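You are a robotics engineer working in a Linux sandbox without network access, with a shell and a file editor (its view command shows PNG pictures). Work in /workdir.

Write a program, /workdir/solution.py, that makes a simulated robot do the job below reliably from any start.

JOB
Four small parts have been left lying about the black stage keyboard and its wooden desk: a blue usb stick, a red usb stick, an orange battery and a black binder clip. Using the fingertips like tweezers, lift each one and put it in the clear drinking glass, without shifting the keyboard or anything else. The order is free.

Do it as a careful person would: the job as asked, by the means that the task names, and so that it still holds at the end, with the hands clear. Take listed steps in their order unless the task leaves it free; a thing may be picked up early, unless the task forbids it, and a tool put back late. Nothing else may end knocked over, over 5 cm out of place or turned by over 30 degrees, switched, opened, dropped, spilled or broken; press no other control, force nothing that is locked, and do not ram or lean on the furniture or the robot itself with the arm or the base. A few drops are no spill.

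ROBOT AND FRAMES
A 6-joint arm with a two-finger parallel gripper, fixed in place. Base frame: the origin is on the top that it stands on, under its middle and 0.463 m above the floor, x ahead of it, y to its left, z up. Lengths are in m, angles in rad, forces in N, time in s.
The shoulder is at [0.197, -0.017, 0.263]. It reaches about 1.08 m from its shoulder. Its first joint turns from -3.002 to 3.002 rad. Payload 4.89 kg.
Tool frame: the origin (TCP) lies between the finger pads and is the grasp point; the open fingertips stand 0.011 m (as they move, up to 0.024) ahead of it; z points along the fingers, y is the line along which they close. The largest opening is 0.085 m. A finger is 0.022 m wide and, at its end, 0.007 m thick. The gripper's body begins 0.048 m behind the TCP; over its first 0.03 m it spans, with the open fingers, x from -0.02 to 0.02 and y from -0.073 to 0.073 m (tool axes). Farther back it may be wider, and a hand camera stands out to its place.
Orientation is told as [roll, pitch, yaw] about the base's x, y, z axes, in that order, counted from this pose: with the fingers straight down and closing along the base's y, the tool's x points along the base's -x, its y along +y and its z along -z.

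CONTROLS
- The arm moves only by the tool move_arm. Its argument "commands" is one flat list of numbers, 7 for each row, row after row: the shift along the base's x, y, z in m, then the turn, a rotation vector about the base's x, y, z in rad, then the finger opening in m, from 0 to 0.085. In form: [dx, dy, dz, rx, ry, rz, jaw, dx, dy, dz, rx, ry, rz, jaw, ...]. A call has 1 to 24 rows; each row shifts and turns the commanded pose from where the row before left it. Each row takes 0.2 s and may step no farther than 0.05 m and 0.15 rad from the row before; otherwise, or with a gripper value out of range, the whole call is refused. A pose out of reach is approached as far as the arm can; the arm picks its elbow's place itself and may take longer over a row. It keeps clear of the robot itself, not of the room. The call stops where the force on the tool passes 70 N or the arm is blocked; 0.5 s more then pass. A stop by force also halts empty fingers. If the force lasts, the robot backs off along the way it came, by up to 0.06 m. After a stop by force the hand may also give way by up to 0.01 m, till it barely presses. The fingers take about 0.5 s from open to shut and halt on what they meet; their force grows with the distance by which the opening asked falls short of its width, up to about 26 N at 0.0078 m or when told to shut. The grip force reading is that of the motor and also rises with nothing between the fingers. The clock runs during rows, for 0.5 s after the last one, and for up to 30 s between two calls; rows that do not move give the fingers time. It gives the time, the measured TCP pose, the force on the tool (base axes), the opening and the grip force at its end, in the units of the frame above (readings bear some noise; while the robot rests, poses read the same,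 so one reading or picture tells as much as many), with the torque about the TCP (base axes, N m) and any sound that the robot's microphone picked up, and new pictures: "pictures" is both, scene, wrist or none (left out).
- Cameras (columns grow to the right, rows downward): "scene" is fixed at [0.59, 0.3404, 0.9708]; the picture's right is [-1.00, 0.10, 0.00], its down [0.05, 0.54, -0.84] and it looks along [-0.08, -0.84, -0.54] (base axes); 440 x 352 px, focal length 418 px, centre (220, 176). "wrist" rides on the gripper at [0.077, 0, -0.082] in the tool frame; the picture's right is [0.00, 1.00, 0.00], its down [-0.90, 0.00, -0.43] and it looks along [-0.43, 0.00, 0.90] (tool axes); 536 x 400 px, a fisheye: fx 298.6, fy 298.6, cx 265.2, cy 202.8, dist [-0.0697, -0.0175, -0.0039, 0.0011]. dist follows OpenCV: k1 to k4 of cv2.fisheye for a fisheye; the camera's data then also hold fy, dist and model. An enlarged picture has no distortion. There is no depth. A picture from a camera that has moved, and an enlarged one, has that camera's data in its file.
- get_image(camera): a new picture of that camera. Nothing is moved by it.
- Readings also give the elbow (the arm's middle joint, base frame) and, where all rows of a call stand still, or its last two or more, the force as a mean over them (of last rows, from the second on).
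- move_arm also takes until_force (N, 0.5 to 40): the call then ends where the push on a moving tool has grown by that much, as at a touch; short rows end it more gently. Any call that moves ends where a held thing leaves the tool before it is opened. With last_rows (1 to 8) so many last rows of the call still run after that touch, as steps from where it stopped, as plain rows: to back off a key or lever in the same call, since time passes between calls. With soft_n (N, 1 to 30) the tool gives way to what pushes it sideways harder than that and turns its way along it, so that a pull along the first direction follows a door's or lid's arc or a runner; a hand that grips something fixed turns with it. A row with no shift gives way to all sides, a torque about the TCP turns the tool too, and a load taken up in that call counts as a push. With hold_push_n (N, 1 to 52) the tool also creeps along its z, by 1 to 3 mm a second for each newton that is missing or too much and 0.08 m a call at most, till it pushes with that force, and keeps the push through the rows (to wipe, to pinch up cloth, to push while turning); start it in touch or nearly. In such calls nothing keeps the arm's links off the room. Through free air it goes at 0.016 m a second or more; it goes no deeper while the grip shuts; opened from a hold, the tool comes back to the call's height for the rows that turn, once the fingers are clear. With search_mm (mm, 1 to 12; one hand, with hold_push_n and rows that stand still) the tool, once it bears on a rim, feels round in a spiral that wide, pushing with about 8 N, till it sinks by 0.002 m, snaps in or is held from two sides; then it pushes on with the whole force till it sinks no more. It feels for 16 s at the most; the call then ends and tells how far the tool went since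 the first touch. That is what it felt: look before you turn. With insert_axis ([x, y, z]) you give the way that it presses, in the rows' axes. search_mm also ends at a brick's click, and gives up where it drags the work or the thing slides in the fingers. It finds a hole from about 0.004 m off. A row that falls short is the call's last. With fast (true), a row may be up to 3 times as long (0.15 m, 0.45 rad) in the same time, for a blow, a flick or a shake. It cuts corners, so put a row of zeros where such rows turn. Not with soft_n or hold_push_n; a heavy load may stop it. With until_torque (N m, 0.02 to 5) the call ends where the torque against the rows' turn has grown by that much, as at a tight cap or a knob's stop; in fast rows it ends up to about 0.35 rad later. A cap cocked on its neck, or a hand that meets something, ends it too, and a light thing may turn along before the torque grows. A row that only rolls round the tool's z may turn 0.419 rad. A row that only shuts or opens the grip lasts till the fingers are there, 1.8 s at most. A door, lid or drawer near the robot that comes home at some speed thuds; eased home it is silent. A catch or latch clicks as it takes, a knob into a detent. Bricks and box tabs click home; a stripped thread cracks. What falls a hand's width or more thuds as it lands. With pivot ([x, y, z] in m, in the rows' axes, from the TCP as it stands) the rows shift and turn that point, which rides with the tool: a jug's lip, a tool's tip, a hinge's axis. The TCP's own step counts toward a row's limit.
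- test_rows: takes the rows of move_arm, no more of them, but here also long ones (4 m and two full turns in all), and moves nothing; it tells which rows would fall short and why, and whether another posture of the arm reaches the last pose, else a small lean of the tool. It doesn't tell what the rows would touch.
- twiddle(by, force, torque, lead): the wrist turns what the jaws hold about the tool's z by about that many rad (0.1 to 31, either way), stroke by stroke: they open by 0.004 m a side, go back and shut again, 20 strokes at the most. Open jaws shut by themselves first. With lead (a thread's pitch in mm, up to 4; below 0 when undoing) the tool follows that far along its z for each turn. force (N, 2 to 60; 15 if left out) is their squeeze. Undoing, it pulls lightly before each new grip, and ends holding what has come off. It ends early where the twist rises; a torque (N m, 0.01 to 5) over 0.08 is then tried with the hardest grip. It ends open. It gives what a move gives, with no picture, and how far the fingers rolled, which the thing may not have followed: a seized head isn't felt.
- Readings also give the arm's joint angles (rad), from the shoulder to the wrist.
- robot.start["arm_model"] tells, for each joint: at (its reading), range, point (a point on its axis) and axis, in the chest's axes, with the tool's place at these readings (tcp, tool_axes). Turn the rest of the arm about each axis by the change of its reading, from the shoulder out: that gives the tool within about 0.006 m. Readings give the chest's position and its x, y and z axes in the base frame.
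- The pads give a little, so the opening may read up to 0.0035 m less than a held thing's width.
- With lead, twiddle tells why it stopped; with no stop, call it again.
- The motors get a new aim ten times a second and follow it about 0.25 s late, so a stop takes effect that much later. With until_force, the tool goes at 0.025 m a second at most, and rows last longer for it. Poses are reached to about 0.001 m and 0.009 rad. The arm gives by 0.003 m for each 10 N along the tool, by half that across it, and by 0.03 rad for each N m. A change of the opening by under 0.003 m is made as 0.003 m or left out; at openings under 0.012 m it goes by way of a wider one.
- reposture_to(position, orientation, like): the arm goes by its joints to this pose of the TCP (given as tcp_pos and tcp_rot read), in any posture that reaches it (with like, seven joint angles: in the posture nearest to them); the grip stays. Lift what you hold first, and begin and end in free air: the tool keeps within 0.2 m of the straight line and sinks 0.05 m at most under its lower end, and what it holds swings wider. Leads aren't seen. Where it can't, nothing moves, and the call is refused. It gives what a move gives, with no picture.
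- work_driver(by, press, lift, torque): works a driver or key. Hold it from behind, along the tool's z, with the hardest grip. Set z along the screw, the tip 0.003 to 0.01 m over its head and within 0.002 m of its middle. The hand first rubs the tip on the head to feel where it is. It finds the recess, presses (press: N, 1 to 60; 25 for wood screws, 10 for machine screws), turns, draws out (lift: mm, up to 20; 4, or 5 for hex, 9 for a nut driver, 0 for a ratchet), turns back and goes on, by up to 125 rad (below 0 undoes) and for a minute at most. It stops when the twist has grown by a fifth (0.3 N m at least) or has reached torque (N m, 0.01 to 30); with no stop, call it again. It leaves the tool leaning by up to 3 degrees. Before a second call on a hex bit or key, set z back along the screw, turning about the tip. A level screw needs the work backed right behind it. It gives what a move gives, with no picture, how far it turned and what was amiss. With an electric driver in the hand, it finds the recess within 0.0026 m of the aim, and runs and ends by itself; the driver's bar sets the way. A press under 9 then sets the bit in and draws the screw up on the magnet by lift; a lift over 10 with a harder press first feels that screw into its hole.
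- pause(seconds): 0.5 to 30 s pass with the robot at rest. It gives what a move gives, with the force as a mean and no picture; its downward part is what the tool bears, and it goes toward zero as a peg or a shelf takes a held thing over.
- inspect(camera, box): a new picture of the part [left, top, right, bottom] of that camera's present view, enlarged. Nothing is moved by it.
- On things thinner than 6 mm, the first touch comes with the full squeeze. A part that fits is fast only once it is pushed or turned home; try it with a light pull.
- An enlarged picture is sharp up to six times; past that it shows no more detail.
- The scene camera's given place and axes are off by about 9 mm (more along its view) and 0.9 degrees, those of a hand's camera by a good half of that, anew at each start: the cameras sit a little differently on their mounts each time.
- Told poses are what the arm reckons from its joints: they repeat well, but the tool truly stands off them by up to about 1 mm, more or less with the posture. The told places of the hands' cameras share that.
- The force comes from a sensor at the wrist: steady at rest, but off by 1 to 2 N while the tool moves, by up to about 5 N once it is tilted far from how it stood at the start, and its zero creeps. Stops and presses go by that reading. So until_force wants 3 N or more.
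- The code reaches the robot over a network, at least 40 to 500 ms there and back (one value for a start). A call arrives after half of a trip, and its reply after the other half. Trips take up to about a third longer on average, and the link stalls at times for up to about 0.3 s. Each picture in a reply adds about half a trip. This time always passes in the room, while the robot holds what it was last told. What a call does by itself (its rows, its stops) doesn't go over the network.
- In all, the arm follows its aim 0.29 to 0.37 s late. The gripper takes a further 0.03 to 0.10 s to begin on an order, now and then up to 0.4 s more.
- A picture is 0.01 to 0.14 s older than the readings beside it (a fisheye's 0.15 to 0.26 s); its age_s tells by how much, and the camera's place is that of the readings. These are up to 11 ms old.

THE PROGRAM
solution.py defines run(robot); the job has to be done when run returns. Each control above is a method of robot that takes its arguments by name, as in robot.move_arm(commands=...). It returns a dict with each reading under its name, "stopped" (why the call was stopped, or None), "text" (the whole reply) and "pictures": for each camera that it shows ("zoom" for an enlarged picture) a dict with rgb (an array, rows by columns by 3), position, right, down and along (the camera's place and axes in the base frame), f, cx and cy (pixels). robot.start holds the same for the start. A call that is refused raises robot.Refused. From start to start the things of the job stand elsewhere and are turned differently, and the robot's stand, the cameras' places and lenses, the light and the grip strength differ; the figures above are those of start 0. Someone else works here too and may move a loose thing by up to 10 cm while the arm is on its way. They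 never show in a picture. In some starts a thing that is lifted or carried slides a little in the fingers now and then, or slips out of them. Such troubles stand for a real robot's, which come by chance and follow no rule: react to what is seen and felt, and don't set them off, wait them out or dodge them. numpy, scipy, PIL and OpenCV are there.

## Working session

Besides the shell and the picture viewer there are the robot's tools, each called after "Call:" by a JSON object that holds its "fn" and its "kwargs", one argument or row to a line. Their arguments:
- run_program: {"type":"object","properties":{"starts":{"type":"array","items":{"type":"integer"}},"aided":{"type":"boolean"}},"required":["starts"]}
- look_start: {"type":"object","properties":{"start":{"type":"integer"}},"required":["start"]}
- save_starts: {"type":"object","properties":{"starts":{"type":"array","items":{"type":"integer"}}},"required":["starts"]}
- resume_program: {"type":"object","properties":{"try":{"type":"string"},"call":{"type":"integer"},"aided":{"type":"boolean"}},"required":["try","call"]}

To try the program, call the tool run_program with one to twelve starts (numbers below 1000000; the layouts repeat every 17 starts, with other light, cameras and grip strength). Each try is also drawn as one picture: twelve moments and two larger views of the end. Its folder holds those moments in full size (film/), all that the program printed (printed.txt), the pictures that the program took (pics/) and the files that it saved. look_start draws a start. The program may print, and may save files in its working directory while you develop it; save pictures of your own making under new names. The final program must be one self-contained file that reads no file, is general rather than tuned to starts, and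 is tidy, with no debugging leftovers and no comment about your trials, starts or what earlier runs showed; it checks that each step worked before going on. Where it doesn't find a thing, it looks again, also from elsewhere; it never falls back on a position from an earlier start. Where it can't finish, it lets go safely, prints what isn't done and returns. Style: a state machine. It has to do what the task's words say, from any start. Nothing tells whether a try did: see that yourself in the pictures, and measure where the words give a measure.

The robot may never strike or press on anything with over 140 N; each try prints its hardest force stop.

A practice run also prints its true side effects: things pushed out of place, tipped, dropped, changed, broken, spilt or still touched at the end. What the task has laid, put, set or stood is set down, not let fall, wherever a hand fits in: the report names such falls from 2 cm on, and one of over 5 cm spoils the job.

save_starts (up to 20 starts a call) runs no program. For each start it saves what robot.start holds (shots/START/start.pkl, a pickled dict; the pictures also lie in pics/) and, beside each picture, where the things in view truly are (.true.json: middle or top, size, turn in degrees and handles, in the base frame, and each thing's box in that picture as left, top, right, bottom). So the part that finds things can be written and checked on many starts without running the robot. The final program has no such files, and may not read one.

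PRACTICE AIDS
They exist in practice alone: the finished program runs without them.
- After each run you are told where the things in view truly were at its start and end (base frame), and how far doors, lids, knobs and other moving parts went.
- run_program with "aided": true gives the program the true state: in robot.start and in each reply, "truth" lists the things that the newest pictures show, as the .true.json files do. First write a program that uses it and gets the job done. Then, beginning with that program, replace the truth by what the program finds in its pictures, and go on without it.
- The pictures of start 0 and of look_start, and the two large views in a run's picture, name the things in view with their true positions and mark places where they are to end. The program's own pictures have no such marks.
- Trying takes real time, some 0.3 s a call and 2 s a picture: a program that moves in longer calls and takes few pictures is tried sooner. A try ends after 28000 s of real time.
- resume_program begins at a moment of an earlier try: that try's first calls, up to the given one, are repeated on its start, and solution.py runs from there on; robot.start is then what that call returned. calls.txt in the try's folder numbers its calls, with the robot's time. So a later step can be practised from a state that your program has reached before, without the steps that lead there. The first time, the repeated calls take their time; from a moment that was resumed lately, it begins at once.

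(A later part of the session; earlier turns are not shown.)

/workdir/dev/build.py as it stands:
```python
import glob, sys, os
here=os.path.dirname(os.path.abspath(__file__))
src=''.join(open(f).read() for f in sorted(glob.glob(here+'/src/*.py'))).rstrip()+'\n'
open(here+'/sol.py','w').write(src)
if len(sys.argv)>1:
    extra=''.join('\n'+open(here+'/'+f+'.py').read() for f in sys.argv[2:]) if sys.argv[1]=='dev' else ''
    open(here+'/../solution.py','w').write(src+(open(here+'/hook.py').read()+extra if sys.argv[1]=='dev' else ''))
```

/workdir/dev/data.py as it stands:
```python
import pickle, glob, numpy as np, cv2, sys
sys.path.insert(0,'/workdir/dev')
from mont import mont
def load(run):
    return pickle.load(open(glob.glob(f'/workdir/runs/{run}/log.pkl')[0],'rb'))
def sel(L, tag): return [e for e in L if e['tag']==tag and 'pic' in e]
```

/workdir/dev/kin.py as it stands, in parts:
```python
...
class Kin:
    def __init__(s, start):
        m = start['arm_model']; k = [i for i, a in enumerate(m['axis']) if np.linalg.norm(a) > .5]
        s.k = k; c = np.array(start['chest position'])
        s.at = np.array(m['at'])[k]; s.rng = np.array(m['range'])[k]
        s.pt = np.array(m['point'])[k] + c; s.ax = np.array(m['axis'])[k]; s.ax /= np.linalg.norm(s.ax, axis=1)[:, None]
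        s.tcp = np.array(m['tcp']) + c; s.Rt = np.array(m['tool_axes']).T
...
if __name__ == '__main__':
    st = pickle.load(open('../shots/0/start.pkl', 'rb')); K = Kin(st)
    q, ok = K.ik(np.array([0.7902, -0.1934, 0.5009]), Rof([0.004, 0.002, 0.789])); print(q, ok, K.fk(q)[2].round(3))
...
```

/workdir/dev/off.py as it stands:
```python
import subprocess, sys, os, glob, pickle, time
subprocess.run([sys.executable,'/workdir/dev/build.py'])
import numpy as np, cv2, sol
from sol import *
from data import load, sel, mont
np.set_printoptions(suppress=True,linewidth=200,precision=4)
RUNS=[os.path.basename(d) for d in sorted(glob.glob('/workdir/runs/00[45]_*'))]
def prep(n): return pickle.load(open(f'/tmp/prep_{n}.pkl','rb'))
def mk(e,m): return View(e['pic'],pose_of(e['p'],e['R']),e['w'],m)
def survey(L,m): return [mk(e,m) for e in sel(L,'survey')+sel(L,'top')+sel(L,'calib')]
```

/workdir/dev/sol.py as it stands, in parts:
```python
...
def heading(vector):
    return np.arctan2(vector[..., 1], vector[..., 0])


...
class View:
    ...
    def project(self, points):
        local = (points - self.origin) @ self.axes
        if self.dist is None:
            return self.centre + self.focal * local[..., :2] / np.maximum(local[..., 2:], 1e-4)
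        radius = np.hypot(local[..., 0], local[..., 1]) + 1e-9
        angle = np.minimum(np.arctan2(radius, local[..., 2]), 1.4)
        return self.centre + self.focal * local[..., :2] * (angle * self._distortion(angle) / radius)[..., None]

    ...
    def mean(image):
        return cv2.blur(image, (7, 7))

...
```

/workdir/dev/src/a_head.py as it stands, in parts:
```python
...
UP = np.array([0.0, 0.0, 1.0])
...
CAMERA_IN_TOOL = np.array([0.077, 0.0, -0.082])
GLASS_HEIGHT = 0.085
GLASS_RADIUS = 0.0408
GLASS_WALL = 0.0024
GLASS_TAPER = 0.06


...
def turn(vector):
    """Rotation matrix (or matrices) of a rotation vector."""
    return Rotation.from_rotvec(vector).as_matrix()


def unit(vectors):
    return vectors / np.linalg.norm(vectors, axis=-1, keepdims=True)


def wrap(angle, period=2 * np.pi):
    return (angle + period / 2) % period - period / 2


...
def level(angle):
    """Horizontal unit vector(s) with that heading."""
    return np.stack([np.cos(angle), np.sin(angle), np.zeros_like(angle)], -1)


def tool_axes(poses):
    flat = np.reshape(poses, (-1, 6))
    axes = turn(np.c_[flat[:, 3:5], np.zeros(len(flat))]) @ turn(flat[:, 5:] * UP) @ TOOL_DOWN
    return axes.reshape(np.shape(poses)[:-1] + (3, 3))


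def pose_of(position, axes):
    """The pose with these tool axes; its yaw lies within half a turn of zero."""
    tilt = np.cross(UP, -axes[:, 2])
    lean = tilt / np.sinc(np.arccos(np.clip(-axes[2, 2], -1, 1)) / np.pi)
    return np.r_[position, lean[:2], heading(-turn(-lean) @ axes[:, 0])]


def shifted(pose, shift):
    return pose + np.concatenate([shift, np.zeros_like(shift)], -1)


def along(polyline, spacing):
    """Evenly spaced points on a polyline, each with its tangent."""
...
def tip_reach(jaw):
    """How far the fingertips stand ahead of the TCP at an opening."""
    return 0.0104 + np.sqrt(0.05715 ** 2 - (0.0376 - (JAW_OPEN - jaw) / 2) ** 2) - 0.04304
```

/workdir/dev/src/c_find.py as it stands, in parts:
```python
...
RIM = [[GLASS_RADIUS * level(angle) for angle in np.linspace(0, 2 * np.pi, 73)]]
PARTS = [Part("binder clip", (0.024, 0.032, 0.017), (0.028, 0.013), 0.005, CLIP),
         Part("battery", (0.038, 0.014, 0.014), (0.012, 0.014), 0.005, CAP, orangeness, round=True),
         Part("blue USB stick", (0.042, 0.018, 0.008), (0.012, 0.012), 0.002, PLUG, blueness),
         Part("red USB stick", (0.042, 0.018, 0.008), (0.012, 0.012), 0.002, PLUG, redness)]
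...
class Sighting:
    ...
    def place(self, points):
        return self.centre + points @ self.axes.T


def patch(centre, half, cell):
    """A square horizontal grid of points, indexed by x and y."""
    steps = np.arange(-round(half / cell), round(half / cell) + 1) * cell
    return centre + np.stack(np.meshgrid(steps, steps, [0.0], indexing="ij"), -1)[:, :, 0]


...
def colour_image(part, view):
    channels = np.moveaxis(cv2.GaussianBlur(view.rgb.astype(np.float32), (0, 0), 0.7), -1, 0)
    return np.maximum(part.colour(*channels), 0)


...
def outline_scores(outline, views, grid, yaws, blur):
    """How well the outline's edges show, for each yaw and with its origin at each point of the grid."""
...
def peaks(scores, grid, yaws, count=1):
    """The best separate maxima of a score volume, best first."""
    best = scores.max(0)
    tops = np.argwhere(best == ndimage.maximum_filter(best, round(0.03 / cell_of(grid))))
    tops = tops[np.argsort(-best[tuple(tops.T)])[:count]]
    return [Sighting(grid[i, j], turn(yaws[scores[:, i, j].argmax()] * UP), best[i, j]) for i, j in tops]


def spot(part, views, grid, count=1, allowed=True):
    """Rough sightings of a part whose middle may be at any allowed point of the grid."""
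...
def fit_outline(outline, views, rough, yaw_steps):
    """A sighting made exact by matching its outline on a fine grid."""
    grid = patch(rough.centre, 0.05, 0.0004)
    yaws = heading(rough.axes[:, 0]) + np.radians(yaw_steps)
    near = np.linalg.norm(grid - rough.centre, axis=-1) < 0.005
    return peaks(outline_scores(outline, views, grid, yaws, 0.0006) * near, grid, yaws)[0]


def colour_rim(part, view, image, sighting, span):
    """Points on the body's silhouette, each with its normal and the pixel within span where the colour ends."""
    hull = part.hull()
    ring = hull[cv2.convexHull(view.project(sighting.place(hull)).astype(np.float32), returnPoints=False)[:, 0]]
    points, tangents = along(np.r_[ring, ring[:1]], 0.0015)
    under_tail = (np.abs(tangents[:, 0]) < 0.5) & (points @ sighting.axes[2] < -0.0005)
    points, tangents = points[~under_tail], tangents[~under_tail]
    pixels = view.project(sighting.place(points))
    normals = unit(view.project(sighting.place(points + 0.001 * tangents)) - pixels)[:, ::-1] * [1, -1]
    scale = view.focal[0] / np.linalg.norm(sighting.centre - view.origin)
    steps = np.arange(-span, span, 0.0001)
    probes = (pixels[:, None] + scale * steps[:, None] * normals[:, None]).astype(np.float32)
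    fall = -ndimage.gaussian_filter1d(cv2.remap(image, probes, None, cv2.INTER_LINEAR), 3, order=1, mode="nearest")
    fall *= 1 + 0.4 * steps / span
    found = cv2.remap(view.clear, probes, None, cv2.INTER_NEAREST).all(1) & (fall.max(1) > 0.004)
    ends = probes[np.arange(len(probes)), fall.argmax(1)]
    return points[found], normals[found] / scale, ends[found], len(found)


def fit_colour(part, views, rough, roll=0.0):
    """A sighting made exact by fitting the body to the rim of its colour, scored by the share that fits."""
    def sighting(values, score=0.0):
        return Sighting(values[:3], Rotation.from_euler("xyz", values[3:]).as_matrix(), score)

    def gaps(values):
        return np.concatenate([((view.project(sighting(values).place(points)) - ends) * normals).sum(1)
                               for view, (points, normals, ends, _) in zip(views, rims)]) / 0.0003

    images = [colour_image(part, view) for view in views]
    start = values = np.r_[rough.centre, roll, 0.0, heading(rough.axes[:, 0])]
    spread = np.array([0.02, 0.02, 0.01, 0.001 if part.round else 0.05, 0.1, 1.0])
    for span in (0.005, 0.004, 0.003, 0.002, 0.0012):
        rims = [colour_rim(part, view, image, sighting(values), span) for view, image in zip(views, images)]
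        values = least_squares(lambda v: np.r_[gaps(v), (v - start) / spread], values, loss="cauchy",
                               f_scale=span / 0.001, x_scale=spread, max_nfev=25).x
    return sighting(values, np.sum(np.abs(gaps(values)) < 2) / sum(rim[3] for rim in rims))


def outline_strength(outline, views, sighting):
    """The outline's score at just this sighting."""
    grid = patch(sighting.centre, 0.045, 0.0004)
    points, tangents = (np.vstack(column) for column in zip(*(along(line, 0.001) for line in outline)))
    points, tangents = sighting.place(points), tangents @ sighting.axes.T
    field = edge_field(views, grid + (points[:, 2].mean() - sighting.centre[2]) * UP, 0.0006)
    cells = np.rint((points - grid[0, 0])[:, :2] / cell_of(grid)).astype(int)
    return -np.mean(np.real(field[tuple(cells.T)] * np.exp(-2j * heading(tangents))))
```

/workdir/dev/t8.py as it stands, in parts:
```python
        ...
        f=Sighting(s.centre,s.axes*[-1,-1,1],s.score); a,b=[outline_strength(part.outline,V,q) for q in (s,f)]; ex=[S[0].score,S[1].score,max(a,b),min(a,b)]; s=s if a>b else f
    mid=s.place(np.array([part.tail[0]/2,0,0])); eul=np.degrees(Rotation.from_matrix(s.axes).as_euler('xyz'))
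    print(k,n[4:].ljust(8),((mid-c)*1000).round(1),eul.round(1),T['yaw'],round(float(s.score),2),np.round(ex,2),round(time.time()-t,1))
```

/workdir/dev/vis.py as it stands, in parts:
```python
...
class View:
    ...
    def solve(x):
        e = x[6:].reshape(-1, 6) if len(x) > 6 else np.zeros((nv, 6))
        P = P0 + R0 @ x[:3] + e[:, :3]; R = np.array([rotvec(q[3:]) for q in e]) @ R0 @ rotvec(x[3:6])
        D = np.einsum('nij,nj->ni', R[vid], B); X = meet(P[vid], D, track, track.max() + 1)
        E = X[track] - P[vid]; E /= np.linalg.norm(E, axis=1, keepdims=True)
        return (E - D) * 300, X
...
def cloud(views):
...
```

View /workdir/pics/a.png

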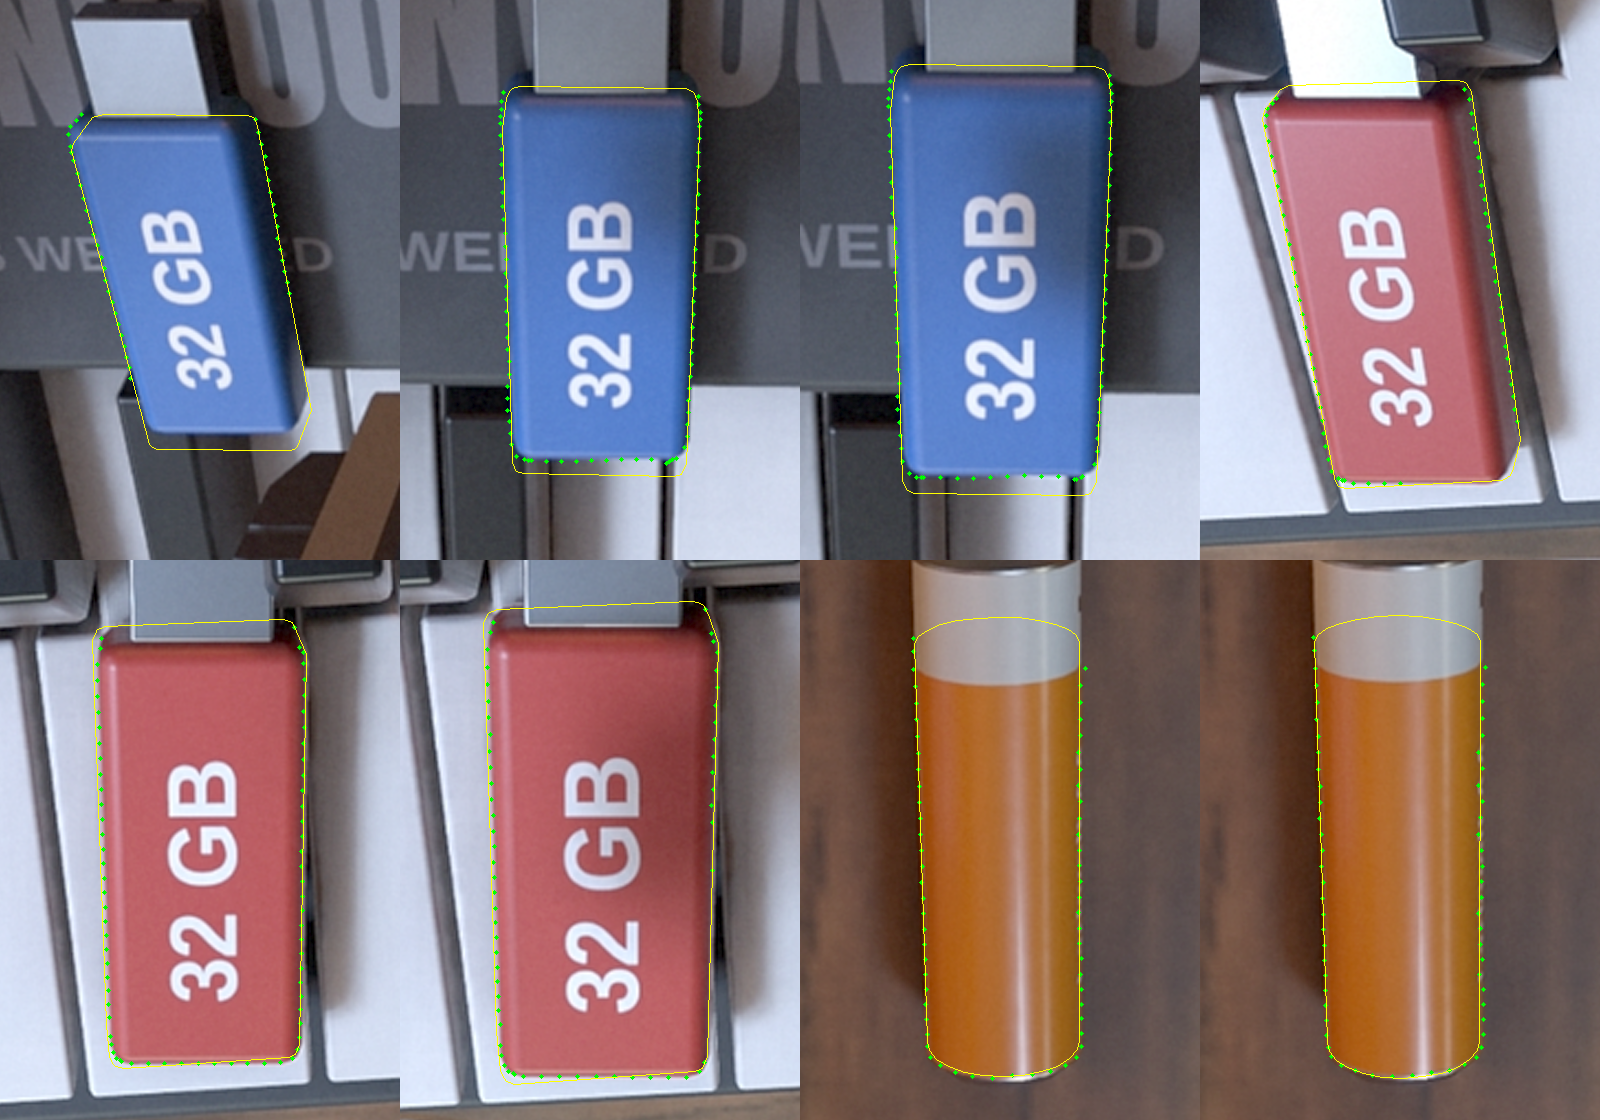

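```bash
cd /workdir/dev; python - <<'E'
s=open('src/c_find.py').read()
s=s.replace('''    under_tail = (np.abs(tangents[:, 0]) < 0.5) & (points @ sighting.axes[2] < -0.0005)
    points, tangents = points[~under_tail], tangents[~under_tail]
''','''    hidden = (np.abs(points[:, 0]) > part.body[0] / 2 - 0.003) & (points @ sighting.axes[2] < 0.001)
    points, tangents = points[~hidden], tangents[~hidden]
''')
a=s.index('def fit_colour'); b=s.index('def outline_strength')
new='''def fit_colour(part, views, rough, roll=0.0):
    """A sighting made exact by fitting the body to the rim of its colour, scored by the share that fits.

    Any print on a flat top face has to coincide in the first and the last view, which fixes the height.
    """
    def sighting(values, score=0.0):
        return Sighting(values[:3], Rotation.from_euler("xyz", values[3:]).as_matrix(), score)

    def gaps(values):
        return np.concatenate([((view.project(sighting(values).place(points)) - ends) * normals).sum(1)
                               for view, (points, normals, ends, _) in zip(views, rims)]) / 0.0003

    def mismatch(values):
        first, last = (ndimage.map_coordinates(prints[k], views[k].project(sighting(values).place(face)).T[::-1],
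                                               order=1) for k in (0, -1))
        return (first - last) / 0.04

    images, prints = [colour_image(part, view) for view in views], []
    for view, image in zip(views, images):
        millimetre = 0.001 * view.focal[0] / np.linalg.norm(rough.centre - view.origin)
        prints.append(cv2.GaussianBlur(image, (0, 0), 0.4 * millimetre) - cv2.GaussianBlur(image, (0, 0), millimetre))
    face = patch(UP * part.body[2] / 2, part.body[0] / 2, 0.0006).reshape(-1, 3)
    face = face[(np.abs(face[:, :2]) < np.array(part.body[:2]) / 2 - 0.004).all(1) & (roll == 0) & (not part.round)]
    start = values = np.r_[rough.centre, roll, 0.0, heading(rough.axes[:, 0])]
    spread = np.array([0.02, 0.02, 0.01, 0.001 if part.round else 0.02, 0.1, 1.0])
    for span, weight in ((0.005, 0), (0.004, 0), (0.003, 1), (0.002, 2), (0.0015, 2)):
        rims = [colour_rim(part, view, image, sighting(values), span) for view, image in zip(views, images)]
        values = least_squares(lambda v: np.r_[gaps(v), weight * mismatch(v), (v - start) / spread], values,
                               loss="cauchy", f_scale=span / 0.001, x_scale=0.1 * spread, max_nfev=30).x
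    return sighting(values, np.sum(np.abs(gaps(values)) < 2.5) / sum(rim[3] for rim in rims))


'''
s=s[:a]+new+s[b:]
open('src/c_find.py','w').write(s)
E
sed -i "s/mid=s.place(np.array(\[part.tail\[0\]\/2,0,0\]))/mid=s.place(np.array([part.tail[0]\/2*(k in ('clip','battery')),0,0]))/" t8.py; python t8.py blue red
```

```text
blue start1   [0.1 0.8 0.7] [  -0.5   -6.6 -135.4] 135.0 0.81 [0.27 0.35 0.75 0.38] 0.3
blue start2   [-0.2  0.6  1.3] [  -0.9   -6.6 -135.3] 135.0 0.84 [0.3  0.35 0.74 0.37] 0.4
blue start3   [ 0.  -0.1  0.2] [  -0.6   -6.5 -135.2] 135.0 0.89 [0.33 0.36 0.73 0.32] 0.4
blue start4   [-1.1  0.7  0.1] [  -0.5   -6.6 -135.3] 135.0 0.82 [0.28 0.34 0.73 0.35] 0.4
blue start5   [-0.8  0.6  1.1] [  -1.    -6.7 -135.3] 135.0 0.78 [0.27 0.37 0.72 0.35] 0.4
blue start7   [-1.4  0.9  1.1] [  -0.8   -6.5 -135.4] 135.0 0.86 [0.3  0.36 0.67 0.32] 0.4
blue start10  [0.3 1.1 0.5] [  -1.1   -6.7 -135.3] 135.0 0.81 [0.29 0.37 0.71 0.28] 0.4
blue start13  [0.1 0.2 0.9] [  -1.    -6.4 -135.2] 135.0 0.85 [0.3  0.34 0.72 0.37] 0.4
blue start14  [-0.7  0.6 -0.3] [  -0.3   -6.4 -135.3] 135.0 0.82 [0.27 0.36 0.71 0.38] 0.4
blue start15  [-0.2  0.6  1.1] [  -0.8   -6.5 -135.3] 135.0 0.83 [0.29 0.34 0.73 0.38] 0.4
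blue start19  [0.1 1.  0.5] [  -0.5   -6.5 -135.2] 135.0 0.86 [0.32 0.35 0.69 0.33] 0.4
blue start6   [-0.1  0.8  0.4] [   0.    -6.4 -135.3] 135.0 0.82 [0.27 0.33 0.77 0.32] 0.4
blue start8   [0.7 1.1 0.3] [  -0.4   -6.4 -135.3] 135.0 0.8 [0.28 0.34 0.77 0.33] 0.4
blue start9   [-0.6  1.2  0.9] [  -1.1   -6.5 -135.2] 135.0 0.87 [0.32 0.33 0.64 0.33] 0.4
red start1   [-1.1  0.7  1.1] [  26.7    0.3 -138.7] 131.0 0.69 [ 0.29  0.38  0.3  -0.32] 0.4
red start2   [-1.1  0.6  1.8] [  -2.    -0.1 -139. ] 131.0 0.92 [ 0.3   0.38  0.59 -0.21] 0.5
red start3   [-0.5  0.   0.1] [  -1.8    0.2 -138.9] 131.0 0.93 [ 0.32  0.39  0.58 -0.23] 0.4
red start4   [-1.2  0.6  0.3] [  -2.6   -0.  -138.9] 131.0 0.91 [ 0.27  0.38  0.64 -0.29] 0.4
red start5   [-0.7  0.   0.6] [  -2.3   -0.2 -139. ] 131.0 0.86 [ 0.28  0.39  0.63 -0.27] 0.4
red start7   [-2.7 -0.3  0.9] [  25.8    0.1 -138.6] 131.0 0.67 [ 0.32  0.39  0.2  -0.24] 0.4
red start10  [-0.2  0.1  0.4] [  -2.1   -0.1 -139. ] 131.0 0.9 [ 0.27  0.37  0.6  -0.27] 0.4
red start13  [-0.4  0.1  0.4] [  -0.7    0.5 -138.8] 131.0 0.92 [ 0.31  0.39  0.59 -0.2 ] 0.4
red start14  [-1.   0.1 -0.2] [  -0.5    0.3 -138.6] 131.0 0.93 [ 0.31  0.4   0.61 -0.32] 0.4
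red start15  [-0.7  0.6  0.6] [  -2.2    0.1 -138.7] 131.0 0.92 [ 0.31  0.38  0.61 -0.28] 0.4
red start19  [-0.3  1.1  0.2] [  -2.    -0.1 -138.8] 131.0 0.91 [ 0.27  0.36  0.57 -0.19] 0.4
red start6   [-1.1  0.5  1.1] [  -2.4    0.2 -139. ] 131.0 0.91 [ 0.29  0.38  0.6  -0.23] 0.4
red start8   [0.6 0.8 1.3] [   0.2   -0.6 -174.6] -84.0 0.99 [ 0.31  0.32  0.81 -0.  ] 0.4
red start9   [-0.5  1.5  0.7] [  -2.    -0.2 -139.1] 131.0 0.93 [ 0.32  0.38  0.57 -0.21] 0.4
```

```bash
cd /workdir/dev; python - <<'E'
import pickle
st=pickle.load(open('../shots/0/start.pkl','rb')); print([k for k in st]); print(st['joint angles'], st['arm_model']['range'])
s=open('src/c_find.py').read()
s=s.replace('''    spread = np.array([0.02, 0.02, 0.01, 0.001 if part.round else 0.02, 0.1, 1.0])
    for span, weight in ((0.005, 0), (0.004, 0), (0.003, 1), (0.002, 2), (0.0015, 2)):
''','''    for span, weight in ((0.005, 0), (0.004, 0), (0.003, 1), (0.002, 2), (0.0015, 2)):
        spread = np.array([0.02, 0.02, 0.01, 0.03 if weight == 2 and not part.round else 0.001, 0.1, 1.0])
''')
s+='''def measure(part, views, rough, desk):
    """The exact sighting of a part in close views from different places, or None if they don't show it."""
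    if not part.colour:
        grid = patch(np.r_[rough.centre[:2], desk + part.body[2] / 2], 0.07, 0.0008)
        exact = fit_outline(part.outline, views, spot(part, views, grid)[0], np.arange(-4, 4.1, 0.5))
        return exact if exact.score > 0.45 else None
    spots = [spot(part, [view], patch(rough.centre, 0.06, 0.0008))[0] for view in views]
    if min(each.score for each in spots) < 0.08:
        return None
    across = [np.eye(3) - np.outer(ray, ray) for ray in (unit(s.centre - v.origin) for s, v in zip(spots, views))]
    crossing = np.linalg.solve(sum(across), sum(a @ view.origin for a, view in zip(across, views)))
    start = Sighting(crossing, spots[0].axes, 0.0)
    exact = fit_colour(part, views, start)
    if exact.score < 0.7 and not part.round:
        exact = max([exact] + [fit_colour(part, views, start, roll) for roll in (-0.6, 0.6, np.pi / 2)],
                    key=lambda each: each.score)
    if exact.score < 0.5:
        return None
    return max((exact, Sighting(exact.centre, turn(np.pi * UP) @ exact.axes if False else exact.axes * [-1, -1, 1], exact.score)),
               key=lambda each: outline_strength(part.outline, views, each))


def find_rim(views, around, half):
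    """The best sighting of the glass's rim on a level square around a point."""
    grid = patch(around, half + 0.045, 0.0015)
    rough = peaks(outline_scores(RIM, views, grid, [0.0], 0.0015), grid, [0.0])[0]
    exact = fit_outline(RIM, views, rough, [0.0])
    return Sighting(exact.centre, exact.axes, rough.score)


'''
s=s.replace('turn(np.pi * UP) @ exact.axes if False else ','')
open('src/c_find.py','w').write(s)
E
cat > src/d_room.py <<'E'
# ---------------------------------------------------------------- the room and the planning of motions

class Room:
    """The place as a point cloud shows it: the desk's height, the surfaces on it and distances to obstacles."""
    CELL = 0.004
    THICKNESS = 0.045

    def __init__(self, cloud):
        radius = np.hypot(cloud[:, 0], cloud[:, 1])
        near = cloud[(radius > 0.4) & (radius < 0.9) & (cloud[:, 2] > 0.0)]
        layers = np.unique(np.floor(near / [0.01, 0.01, 0.002]).astype(int), axis=0)[:, 2]
        widest = 0.002 * (ndimage.uniform_filter1d(np.bincount(layers).astype(float), 3).argmax() + 0.5)
        self.desk = np.median(near[np.abs(near[:, 2] - widest) < 0.004, 2])
        self.middle = np.r_[np.median(near[near[:, 2] > self.desk - 0.01, :2], axis=0), self.desk]
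        self.grid = patch(self.middle, 0.44, self.CELL)
        self.corner = self.grid[0, 0] - 0.02 * UP
        self.shape = np.array(self.grid.shape[:2] + (round(0.46 / self.CELL),))
        cells = self.cells(cloud)
        inside = ((cells >= 0) & (cells < self.shape)).all(1)
        self.cloud = cloud[inside]
        self.glass = None
        self.build()

    def cells(self, points):
        return np.rint((points - self.corner) / self.CELL).astype(int)

    def build(self):
        counts = np.zeros(self.shape, np.float32)
        np.add.at(counts, tuple(self.cells(self.cloud).T), 1)
        solid = (counts > 0) & (ndimage.uniform_filter(counts, 3) * 27 > 5.5)
        depth = round(self.THICKNESS / self.CELL) | 1
        solid = ndimage.maximum_filter1d(solid, depth, axis=2, origin=-(depth // 2))
        self.field = (ndimage.distance_transform_edt(~solid) * self.CELL).astype(np.float32)

        running = np.cumsum(counts[:, :, :round(0.18 / self.CELL)], 2)
        heights = self.corner[2] + self.CELL * (running >= running[..., -1:] / 2).argmax(2)
        gap, nearest = ndimage.distance_transform_edt(running[..., -1] == 0, return_indices=True)
        self.heights = ndimage.median_filter(heights[tuple(nearest)], 3)
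        pieces = ndimage.label(gap <= 2)[0]
        top = ndimage.binary_fill_holes(pieces == np.bincount(pieces[pieces > 0]).argmax())
        self.inland = ndimage.distance_transform_edt(top) * self.CELL - 0.015
        self.work = (self.inland > -0.005) & (np.hypot(self.grid[..., 0], self.grid[..., 1]) < 0.93)

    def flatten(self, centre, radius, height):
        """Takes a loose thing that stands on the desk out of the cloud; build() makes that count."""
        within = np.linalg.norm((self.cloud - centre)[:, :2], axis=1) < radius
        self.cloud[within & (self.cloud[:, 2] < self.desk + height), 2] = self.desk

    def lookup(self, chart, points):
        cells = np.clip(self.cells(points), 0, self.shape - 1)
        return chart[cells[..., 0], cells[..., 1]]

    def surface(self, grid):
        """The grid, laid onto the surfaces on which a part may rest."""
        return grid + UP * (self.lookup(self.heights, grid) - grid[..., 2])[..., None]

    def distance(self, points):
        cells = np.moveaxis((points - self.corner) / self.CELL, -1, 0)
        return ndimage.map_coordinates(self.field, cells, order=1, mode="constant", cval=0.1)

    def glass_distance(self, points):
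        """Distance to the wall of the glass, from inside or outside."""
        if self.glass is None:
            return np.ones(points.shape[:-1])
        x, y, z = np.moveaxis(points - self.glass, -1, 0)
        wall = GLASS_RADIUS + GLASS_TAPER * np.minimum(z, 0)
        return np.hypot(np.hypot(x, y) - wall, np.maximum(z, 0)) - GLASS_WALL / 2

    @property
    def travel_height(self):
        """Nothing travels lower than this, wherever the glass was last seen."""
        return self.desk + GLASS_HEIGHT + 0.015


def hand_spheres(jaw):
    """Spheres [x, y, z, radius] in the tool frame that cover the hand and its camera."""
    tip, half = tip_reach(jaw), jaw / 2
    pivot = (0.0105, half + 0.0257, tip - 0.049)
    rods = [((0.0078, half + 0.0035, tip), (0.0078, half + 0.0035, tip - 0.024), 0.0038, 0.008),
            ((0.006, half + 0.006, tip - 0.02), pivot, 0.0055, 0.009),
            (pivot, (0.0105, 0.058 + 0.1 * jaw, -0.078), 0.0072, 0.014)]
    spheres = [(side * x, other * y, z, radius) for start, end, radius, spacing in rods
               for x, y, z in along([start, end], spacing)[0] for side, other in product((-1, 1), repeat=2)]
    spheres += [(side * x, other * y, z, 0.0072) for x, y, z in (pivot, (0.0105, 0.058 + 0.1 * jaw, -0.082))
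                for side, other in product((-1, 1), repeat=2)]
    spheres += [(0.0, y, -0.072, 0.024) for y in (-0.024, 0.0, 0.024)]
    spheres += [(0.0, 0.0, -z, 0.04) for z in np.arange(0.11, 0.3, 0.025)]
    spheres += [(-0.04, 0.0, -0.1, 0.024), (-0.04, 0.0, -0.177, 0.015),
                (0.082, 0.0, -0.098, 0.022), (0.055, 0.0, -0.108, 0.018)]
    return np.array(spheres)


def wrist_links(poses, axes):
    """Points along the wrist's links, and whether the arm can take each pose."""
    shoulder = np.array([0.06, 0.0, 0.263])
    centre = poses[..., :3] - 0.242 * axes[..., 2]
    spoke = centre - shoulder
    swing = heading(spoke) - np.arcsin(np.minimum(0.134 / np.hypot(spoke[..., 0], spoke[..., 1]), 1))
    sideways = level(swing + np.pi / 2)
    knee = centre - 0.1 * unit(np.cross(axes[..., 2], sideways))
    forearm = knee - 0.134 * sideways
    feasible = (np.linalg.norm(forearm - shoulder, axis=-1) < 0.805) & (np.abs(swing - poses[..., 5]) < 2.9)
    feasible &= (np.hypot(poses[..., 0], poses[..., 1]) > 0.42) & (np.linalg.norm(poses[..., 3:5], axis=-1) < 0.85)
    return np.stack([(centre + knee) / 2, knee, (knee + forearm) / 2, forearm], -2), feasible


def placed(poses, points):
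    """Points of the tool frame in the base frame, for each pose."""
    return poses[..., None, :3] + points[:, :3] @ np.swapaxes(tool_axes(poses), -1, -2)


def strain(room, poses, spheres, glass=True):
    """How unwelcome each pose is: 0 in free air, about 1 when close to something, over BLOCKED when impossible."""
    points = placed(poses, spheres)
    links, feasible = wrist_links(poses, tool_axes(poses))
    gap = np.minimum((room.distance(points) - spheres[:, 3]).min(-1), room.distance(links).min(-1) - 0.06)
    if glass:
        gap = np.minimum(gap, 2 * (room.glass_distance(points) - spheres[:, 3]).min(-1))
    return (np.maximum(1 - gap / 0.03, 0)) ** 2 + BLOCKED * ((gap < 0.0) | ~feasible)


def effort(start, poses):
    """A small cost for the way from one pose to others."""
    change = poses - start
    return 0.1 * np.linalg.norm(change[..., :3], axis=-1) + 0.02 * np.linalg.norm(change[..., 3:], axis=-1)


def leans(amounts, directions=8):
    return [np.zeros(2)] + [amount * level(angle)[:2] for amount in amounts
                            for angle in np.arange(directions) * 2 * np.pi / directions]


def yaws_near(position, count):
    """Yaws spread over the range that the last joint has at this place."""
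    return heading(position) - 0.2 + np.linspace(-2.75, 2.75, count)


def plan_route(room, start, goal, spheres, carrying=False):
    """Poses that lead to the goal clear of the room; a carried part stays low and over the desk."""
    shares = np.linspace(0, 1, 14, endpoint=False)[:, None]

    def cost(vias):
        corners = np.concatenate([np.broadcast_to(start, (len(vias), 1, 6)), vias,
                                  np.broadcast_to(goal, (len(vias), 1, 6))], 1)
        legs = np.diff(corners, axis=1)
        poses = corners[:, :-1, None] + legs[:, :, None] * shares
        lengths = np.linalg.norm(legs[..., :3], axis=-1) + 0.04 * np.linalg.norm(legs[..., 3:], axis=-1)
        lowest = poses[..., 2] - drop
        rate = 1 + 8 * strain(room, poses, spheres, glass=False) + 1000 * np.maximum(floor - lowest, 0)
        if carrying:
            rate += 10 * (lowest - floor) + 40 * np.maximum(0.07 - room.lookup(room.inland, poses[..., :3]), 0)
        return (rate.mean(-1) * lengths).sum(-1), poses

    drop = spheres[:, 2].max()
    floor = min(room.travel_height, start[2] - drop, goal[2] - drop)
    random = np.random.default_rng(0)
    vias = start + (goal - start) * np.array([[1 / 3], [2 / 3]])
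    length = np.linalg.norm((goal - start)[:3]) + 0.04 * np.linalg.norm((goal - start)[3:])
    if cost(vias[None])[0][0] > 1.2 * length:
        spread = np.tile([0.07, 0.07, 0.06, 0.1, 0.1, 0.1 + 0.3 * abs(goal[5] - start[5])], (2, 1))
        best = vias[None]
        for _ in range(7):
            trials = np.concatenate([best, vias + spread * random.standard_normal((90, 2, 6))])
            best = trials[np.argsort(cost(trials)[0])[:10]]
            vias, spread = best.mean(0), 0.7 * best.std(0) + 0.3 * spread
        vias = best[0]
    if strain(room, cost(vias[None])[1].reshape(-1, 6)[3:], spheres, glass=False).max() > BLOCKED:
        raise Setback("no free way for the hand")
    return [vias[0], vias[1], goal]


def plan_view(room, start, target, distance, direction, spheres, yaw=None):
    """A free pose from which the camera sees the target from about that distance and direction."""
    yaws = yaws_near(target, 17)
    poses = np.array([np.r_[0, 0, 0, lean, each] for each in yaws for lean in leans((0.25, 0.5, 0.75))])
    poses = shifted(poses, target - tool_axes(poses) @ [0.045, 0.0, distance + CAMERA_IN_TOOL[2]])
    sight = placed(poses, CAMERA_IN_TOOL[None])[:, 0] - target
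    line = target + sight[:, None] * np.linspace(0.06 / distance, 1, 30)[:, None]
    cost = 3 * strain(room, poses, spheres) + np.linalg.norm(unit(sight) - unit(direction), axis=1)
    cost += 2 * (room.distance(line).min(1) < 0.008)
    cost += BLOCKED * (poses[:, 2] - spheres[:, 2].max() < room.travel_height)
    cost += effort(start, poses) if yaw is None else 0.4 * np.abs(poses[:, 5] - yaw)
    if cost.min() > BLOCKED:
        raise Setback("no free place to look from")
    return poses[cost.argmin()]


@dataclass
class Grasp:
    pinch: np.ndarray       # the pose in which the fingers close
    hover: np.ndarray       # the pose from which the hand goes down
    aside: np.ndarray       # a pose beside that, for a second view
    width: float
    opening: float


def plan_grasp(room, start, part, sighting, variant, like=None):
    """How to pinch the part across its body, with the fingertips just above what it rests on."""
    length_axis = sighting.axes[:, 0]
    on_edge = abs(sighting.axes[2, 1]) > abs(sighting.axes[2, 2]) and not part.round
    width, height = part.body[:0:-1] if on_edge else part.body[1:]
    normal = sighting.axes[:, 1 if on_edge else 2]
    normal = normal * np.sign(normal[2])
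    foot = sighting.centre - normal * height / 2
    on_desk = abs(foot[2] - room.desk) < 0.004 and normal[2] > 0.99
    if on_desk:
        foot, normal, length_axis = np.r_[foot[:2], room.desk], UP, level(heading(length_axis))
    shift, play = variant
    opening = width + play
    spot_on_part = foot + (part.pinch + shift) * length_axis
    tips = np.array([(x, side * (jaw / 2 + y), tip_reach(jaw)) for jaw in (width, opening)
                     for x, y, side in product((-0.011, 0.011), (0.0, 0.007), (-1, 1))])
    poses, costs = [], []
    for way, pitch, roll in product((-1, 1), np.radians(np.arange(-40, 41, 8)), np.radians(np.arange(-30, 31, 6))):
        axes = np.c_[way * length_axis, np.cross(-normal, way * length_axis), -normal] @ turn([roll, pitch, 0.0])
        position = spot_on_part - tip_reach(width) * axes[:, 2]
        lowest = ((position + tips @ axes.T - foot) @ normal).min()
        pose = pose_of(position + normal * ((0.0007 if on_desk else 0.0013) - lowest), axes)
        pose[5] = heading(position) - 0.2 + wrap(pose[5] - heading(position) + 0.2)
        poses.append(pose)
        costs.append(1.5 * pitch ** 2 + (3 if part.round else 10) * roll ** 2 + 0.15 * (abs(pitch) + abs(roll)))
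    poses, costs = np.array(poses), np.array(costs)
    axes = tool_axes(poses)
    rise = max(room.travel_height + 0.003 - foot[2], 0.05)
    hovers = shifted(poses, axes[..., 2] * rise / axes[:, 2:, 2])
    above_tips = hand_spheres(opening)
    line = poses + (hovers - poses) * np.linspace(0, 1, 7)[:, None, None]
    costs += strain(room, line, above_tips[above_tips[:, 2] < tip_reach(opening) - 0.04]).max(0)
    costs += BLOCKED * ((room.glass_distance(placed(line, above_tips)) - above_tips[:, 3]).min((0, 2)) < 0.001)
    offsets = np.array([(-0.07, 0.0, 0.0), (-0.045, 0.04, 0.0), (-0.045, -0.04, 0.0)])
    asides = shifted(hovers, np.einsum("nij,kj->kni", axes, offsets))
    asides[..., 2] = np.maximum(asides[..., 2], hovers[:, 2])
    aside_costs = 0.5 * strain(room, asides, hand_spheres(opening + 0.016)) + np.array([[0.0], [0.1], [0.1]])
    costs += aside_costs.min(0)
    costs += effort(start, poses) if like is None else 2 * np.linalg.norm((poses - like)[:, 3:], axis=1)
    best = costs.argmin()
    if costs[best] > BLOCKED:
        raise Setback("no room for the hand at the " + part.name)
    return Grasp(poses[best], hovers[best], asides[aside_costs[:, best].argmin(), best], width, opening)


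def plan_insertion(room, start, width, held):
    """The poses above and inside the glass between which the held points go in deepest, clear of everything."""
    hand = hand_spheres(width + RELEASE_PLAY)
    spheres = np.r_[hand, np.c_[held, np.zeros(len(held))]]
    tip = np.array([0.0, 0.0, tip_reach(width)])
    options = np.array([np.r_[0, 0, 0, lean, yaw] for yaw in np.r_[start[5], yaws_near(room.glass, 19)]
                        for lean in leans((0.12, 0.24, 0.36, 0.48, 0.6), 12)])
    options = shifted(options, room.glass - 0.025 * UP - tool_axes(options) @ tip)
    ways = (UP - tool_axes(options)[..., 2]) / 2
    ways /= ways[:, 2:]
    lean = np.linalg.norm(options[:, 3:5], axis=1)
    line = shifted(options, ways * np.array([-0.012, 0.02, 0.055])[:, None, None])
    costs = strain(room, line, hand[hand[:, 2] < -0.03], glass=False).max(0) + 1.2 * lean ** 2 + 0.1 * lean
    costs += effort(start, options)
    rises = np.arange(0.05, -0.018, -0.002)
    offsets = patch(np.zeros(3), 0.012, 0.002).reshape(-1, 3)
    plans = []
    for index in np.argsort(costs)[:10]:
        poses = shifted(options[index], offsets[:, None] + ways[index] * rises[:, None])
        gaps = np.minimum.accumulate((room.glass_distance(placed(poses, spheres)) - spheres[:, 3]).min(-1), 1)
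        best = np.clip(gaps, 0, 0.007).sum(1).argmax()
        last = max(np.sum(gaps[best] > 0.002) - 1, 0)
        inside = poses[best, last]
        lift = room.travel_height + 0.005 - placed(inside, spheres)[:, 2].min()
        plans.append((costs[index] + 30 * (rises[last] - rises[-1]) + BLOCKED * (rises[last] > 0.01),
                      shifted(inside, ways[index] * lift), inside))
    cost, above, inside = min(plans, key=lambda plan: plan[0])
    if cost > BLOCKED:
        raise Setback("no room for the hand at the glass")
    return above, inside


E
python - <<'E'
s=open('/workdir/dev/src/a_head.py').read()
s=s.replace('''GLASS_TAPER = 0.06
''','''GLASS_TAPER = 0.08
GLASS_FLOOR = 0.011

RELEASE_PLAY = 0.004    # by how much the fingers open inside the glass
BLOCKED = 50.0          # the cost of a pose that can't be taken


class Setback(Exception):
    """A step didn't work out; the job goes on another way."""
''')
open('/workdir/dev/src/a_head.py','w').write(s)
E
cat > t10.py <<'E'
from off import *
P=dict(zip(('clip','battery','blue','red'),PARTS))
for n in RUNS[6:]:
    L=load(n); D=prep(n); V=survey(L,D['m']); t=time.time(); room=Room(D['pts'].astype(float)); T=sel(L,'calib')[-1]['truth']; t1=time.time()-t
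    g=find_rim(V,room.middle+UP*GLASS_HEIGHT,0.33); print(n,round(room.desk,4),'glass',((g.centre-T['glass']['centre'])*1000).round(1),round(g.score,2),round(t1,1),round(time.time()-t,1))
    for k,part in P.items():
        t=time.time(); grid=patch(room.middle,0.36,0.002)
        ok=room.lookup(room.work,grid)
        if part.colour: grid=room.surface(grid)+UP*0.003
        else: ok&=room.lookup(room.heights,grid)<room.desk+0.03; grid=grid+UP*0.0085
        S=spot(part,V,grid,3,ok); print('   ',k,[(int(1000*np.linalg.norm(s.centre-T[k]['centre'])),round(float(s.score),2)) for s in S],round(np.degrees(heading(S[0].axes[:,0]))),T[k]['yaw'],round(time.time()-t,1))
    if n in RUNS[6:9]:
        for tag in ('clip A','battery A','blue A','clip overglass','clip atrim','red atrim','red out'):
            e=sel(L,tag)[-1]; c=np.array(e['truth']['glass']['centre']); c[2]=room.desk+GLASS_HEIGHT; g=find_rim([mk(e,D['m'])],c,0.13); print('      ',tag,((g.centre-c)*1000).round(1),round(g.score,2))
E
python t10.py
```

```text
['stopped', 'text', 'time', 'tcp_pos', 'tcp_rot', 'ft_force', 'ft_torque', 'grip_width', 'finger_force', 'joint angles', 'elbow', 'chest position', 'chest axes', 'pictures', 'arm_model']
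[-1.696, -0.04, 0.0, 1.192, 1.15, 1.571, -1.698] [[-2.96706, 2.96706], [-1.65806, 1.95477], [0.0, 0.0], [0.03491, 2.86234], [-1.15192, 4.76475], [-2.96706, 2.96706], [-3.05433, 3.05433]]
005_start10 0.3012 glass [-0.4  1.5 41.2] 0.67 0.9 1.7
    clip [(14, 0.31), (230, 0.27), (131, 0.24)] -45 -130.0 1.5
    battery [(9, 0.14), (209, 0.07), (630, 0.04)] 132 135.0 0.6
    blue [(6, 0.19), (183, 0.03), (175, 0.02)] 36 135.0 0.6
    red [(3, 0.21), (637, 0.03), (464, 0.02)] 48 131.0 0.6
       clip A [-111.7   30.5    0. ] 0.25
       battery A [  31.5 -104.6    0. ] 0.15
       blue A [170.2 134.4   0. ] 0.24
       clip overglass [0.7 0.7 0. ] 0.36
       clip atrim [0.  0.3 0. ] 0.35
       red atrim [0.4 2.3 0. ] 0.41
       red out [0.  0.7 0. ] 0.45
005_start13 0.3015 glass [-1.7 -1.3 41.5] 0.59 0.8 1.7
    clip [(14, 0.34), (249, 0.26), (157, 0.24)] 172 80.0 1.4
    battery [(10, 0.15), (206, 0.07), (183, 0.05)] 132 135.0 0.6
    blue [(1, 0.11), (192, 0.05), (224, 0.04)] 48 135.0 0.6
    red [(3, 0.19), (636, 0.03), (536, 0.03)] 36 131.0 0.6
       clip A [-128.9   42.4    0. ] 0.29
       battery A [  56.  -133.5    0. ] 0.15
       blue A [56.  67.9  0. ] 0.27
       clip overglass [0.  0.8 0. ] 0.42
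       clip atrim [-0.6  1.4  0. ] 0.35
       red atrim [-0.3  1.5  0. ] 0.35
       red out [-0.4  1.2  0. ] 0.38
005_start14 0.3016 glass [-0.9  0.9 41.6] 0.67 0.8 1.6
    clip [(14, 0.32), (253, 0.28), (158, 0.24)] 153 58.0 1.5
    battery [(9, 0.16), (207, 0.1), (307, 0.05)] 132 135.0 0.6
    blue [(1, 0.13), (183, 0.05), (213, 0.04)] 48 135.0 0.6
    red [(3, 0.21), (637, 0.04), (537, 0.03)] 36 131.0 0.6
       clip A [-151.5  -15.7    0. ] 0.26
       battery A [ -10.9 -130.8    0. ] 0.13
       blue A [ 130.  -104.7    0. ] 0.29
       clip overglass [-1.   2.2  0. ] 0.46
       clip atrim [-1.1  2.2  0. ] 0.38
       red atrim [-1.1  2.2  0. ] 0.4
       red out [-1.1  1.9  0. ] 0.46
005_start15 0.3013 glass [ 1.  -0.4 41.3] 0.56 0.8 1.8
    clip [(11, 0.28), (269, 0.25), (172, 0.24)] -7 -101.0 1.5
    battery [(9, 0.18), (223, 0.07), (186, 0.05)] 132 135.0 0.6
    blue [(5, 0.14), (217, 0.04), (182, 0.04)] 48 135.0 0.6
    red [(3, 0.2), (623, 0.03), (595, 0.03)] 36 131.0 0.6
005_start19 0.3009 glass [ 1.   1.1 40.9] 0.67 0.9 1.8
    clip [(16, 0.33), (273, 0.25), (185, 0.23)] -131 137.0 1.5
    battery [(8, 0.18), (209, 0.06), (116, 0.04)] 144 135.0 0.5
    blue [(5, 0.13), (183, 0.04), (172, 0.03)] 36 135.0 0.5
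    red [(3, 0.22), (635, 0.03), (536, 0.03)] 48 131.0 0.6
005_start6 0.3018 glass [-0.6  0.3 41.8] 0.61 0.7 1.6
    clip [(14, 0.41), (236, 0.26), (144, 0.23)] -140 134.0 1.5
    battery [(7, 0.15), (208, 0.07), (671, 0.04)] 132 135.0 0.6
    blue [(5, 0.16), (185, 0.06), (178, 0.05)] 48 135.0 0.6
    red [(3, 0.22), (538, 0.02), (118, 0.02)] 48 131.0 0.6
005_start8 0.3004 glass [-0.5 -0.8 40.4] 0.64 0.8 1.7
    clip [(206, 0.27), (109, 0.24), (14, 0.24)] 19 -56.0 1.5
    battery [(7, 0.17), (208, 0.06), (162, 0.05)] 132 135.0 0.6
    blue [(5, 0.17), (184, 0.05), (219, 0.04)] 36 135.0 0.6
    red [(2, 0.22), (635, 0.02), (465, 0.02)] 48 131.0 0.6
005_start9 0.2996 glass [ 0.7  2.7 39.6] 0.73 0.8 1.6
    clip [(15, 0.3), (278, 0.26), (183, 0.22)] -140 134.0 1.4
    battery [(6, 0.18), (205, 0.12), (670, 0.04)] 132 135.0 0.6
    blue [(4, 0.2), (185, 0.05), (218, 0.04)] 48 135.0 0.5
    red [(1, 0.23), (629, 0.03), (464, 0.02)] 36 131.0 0.6
```

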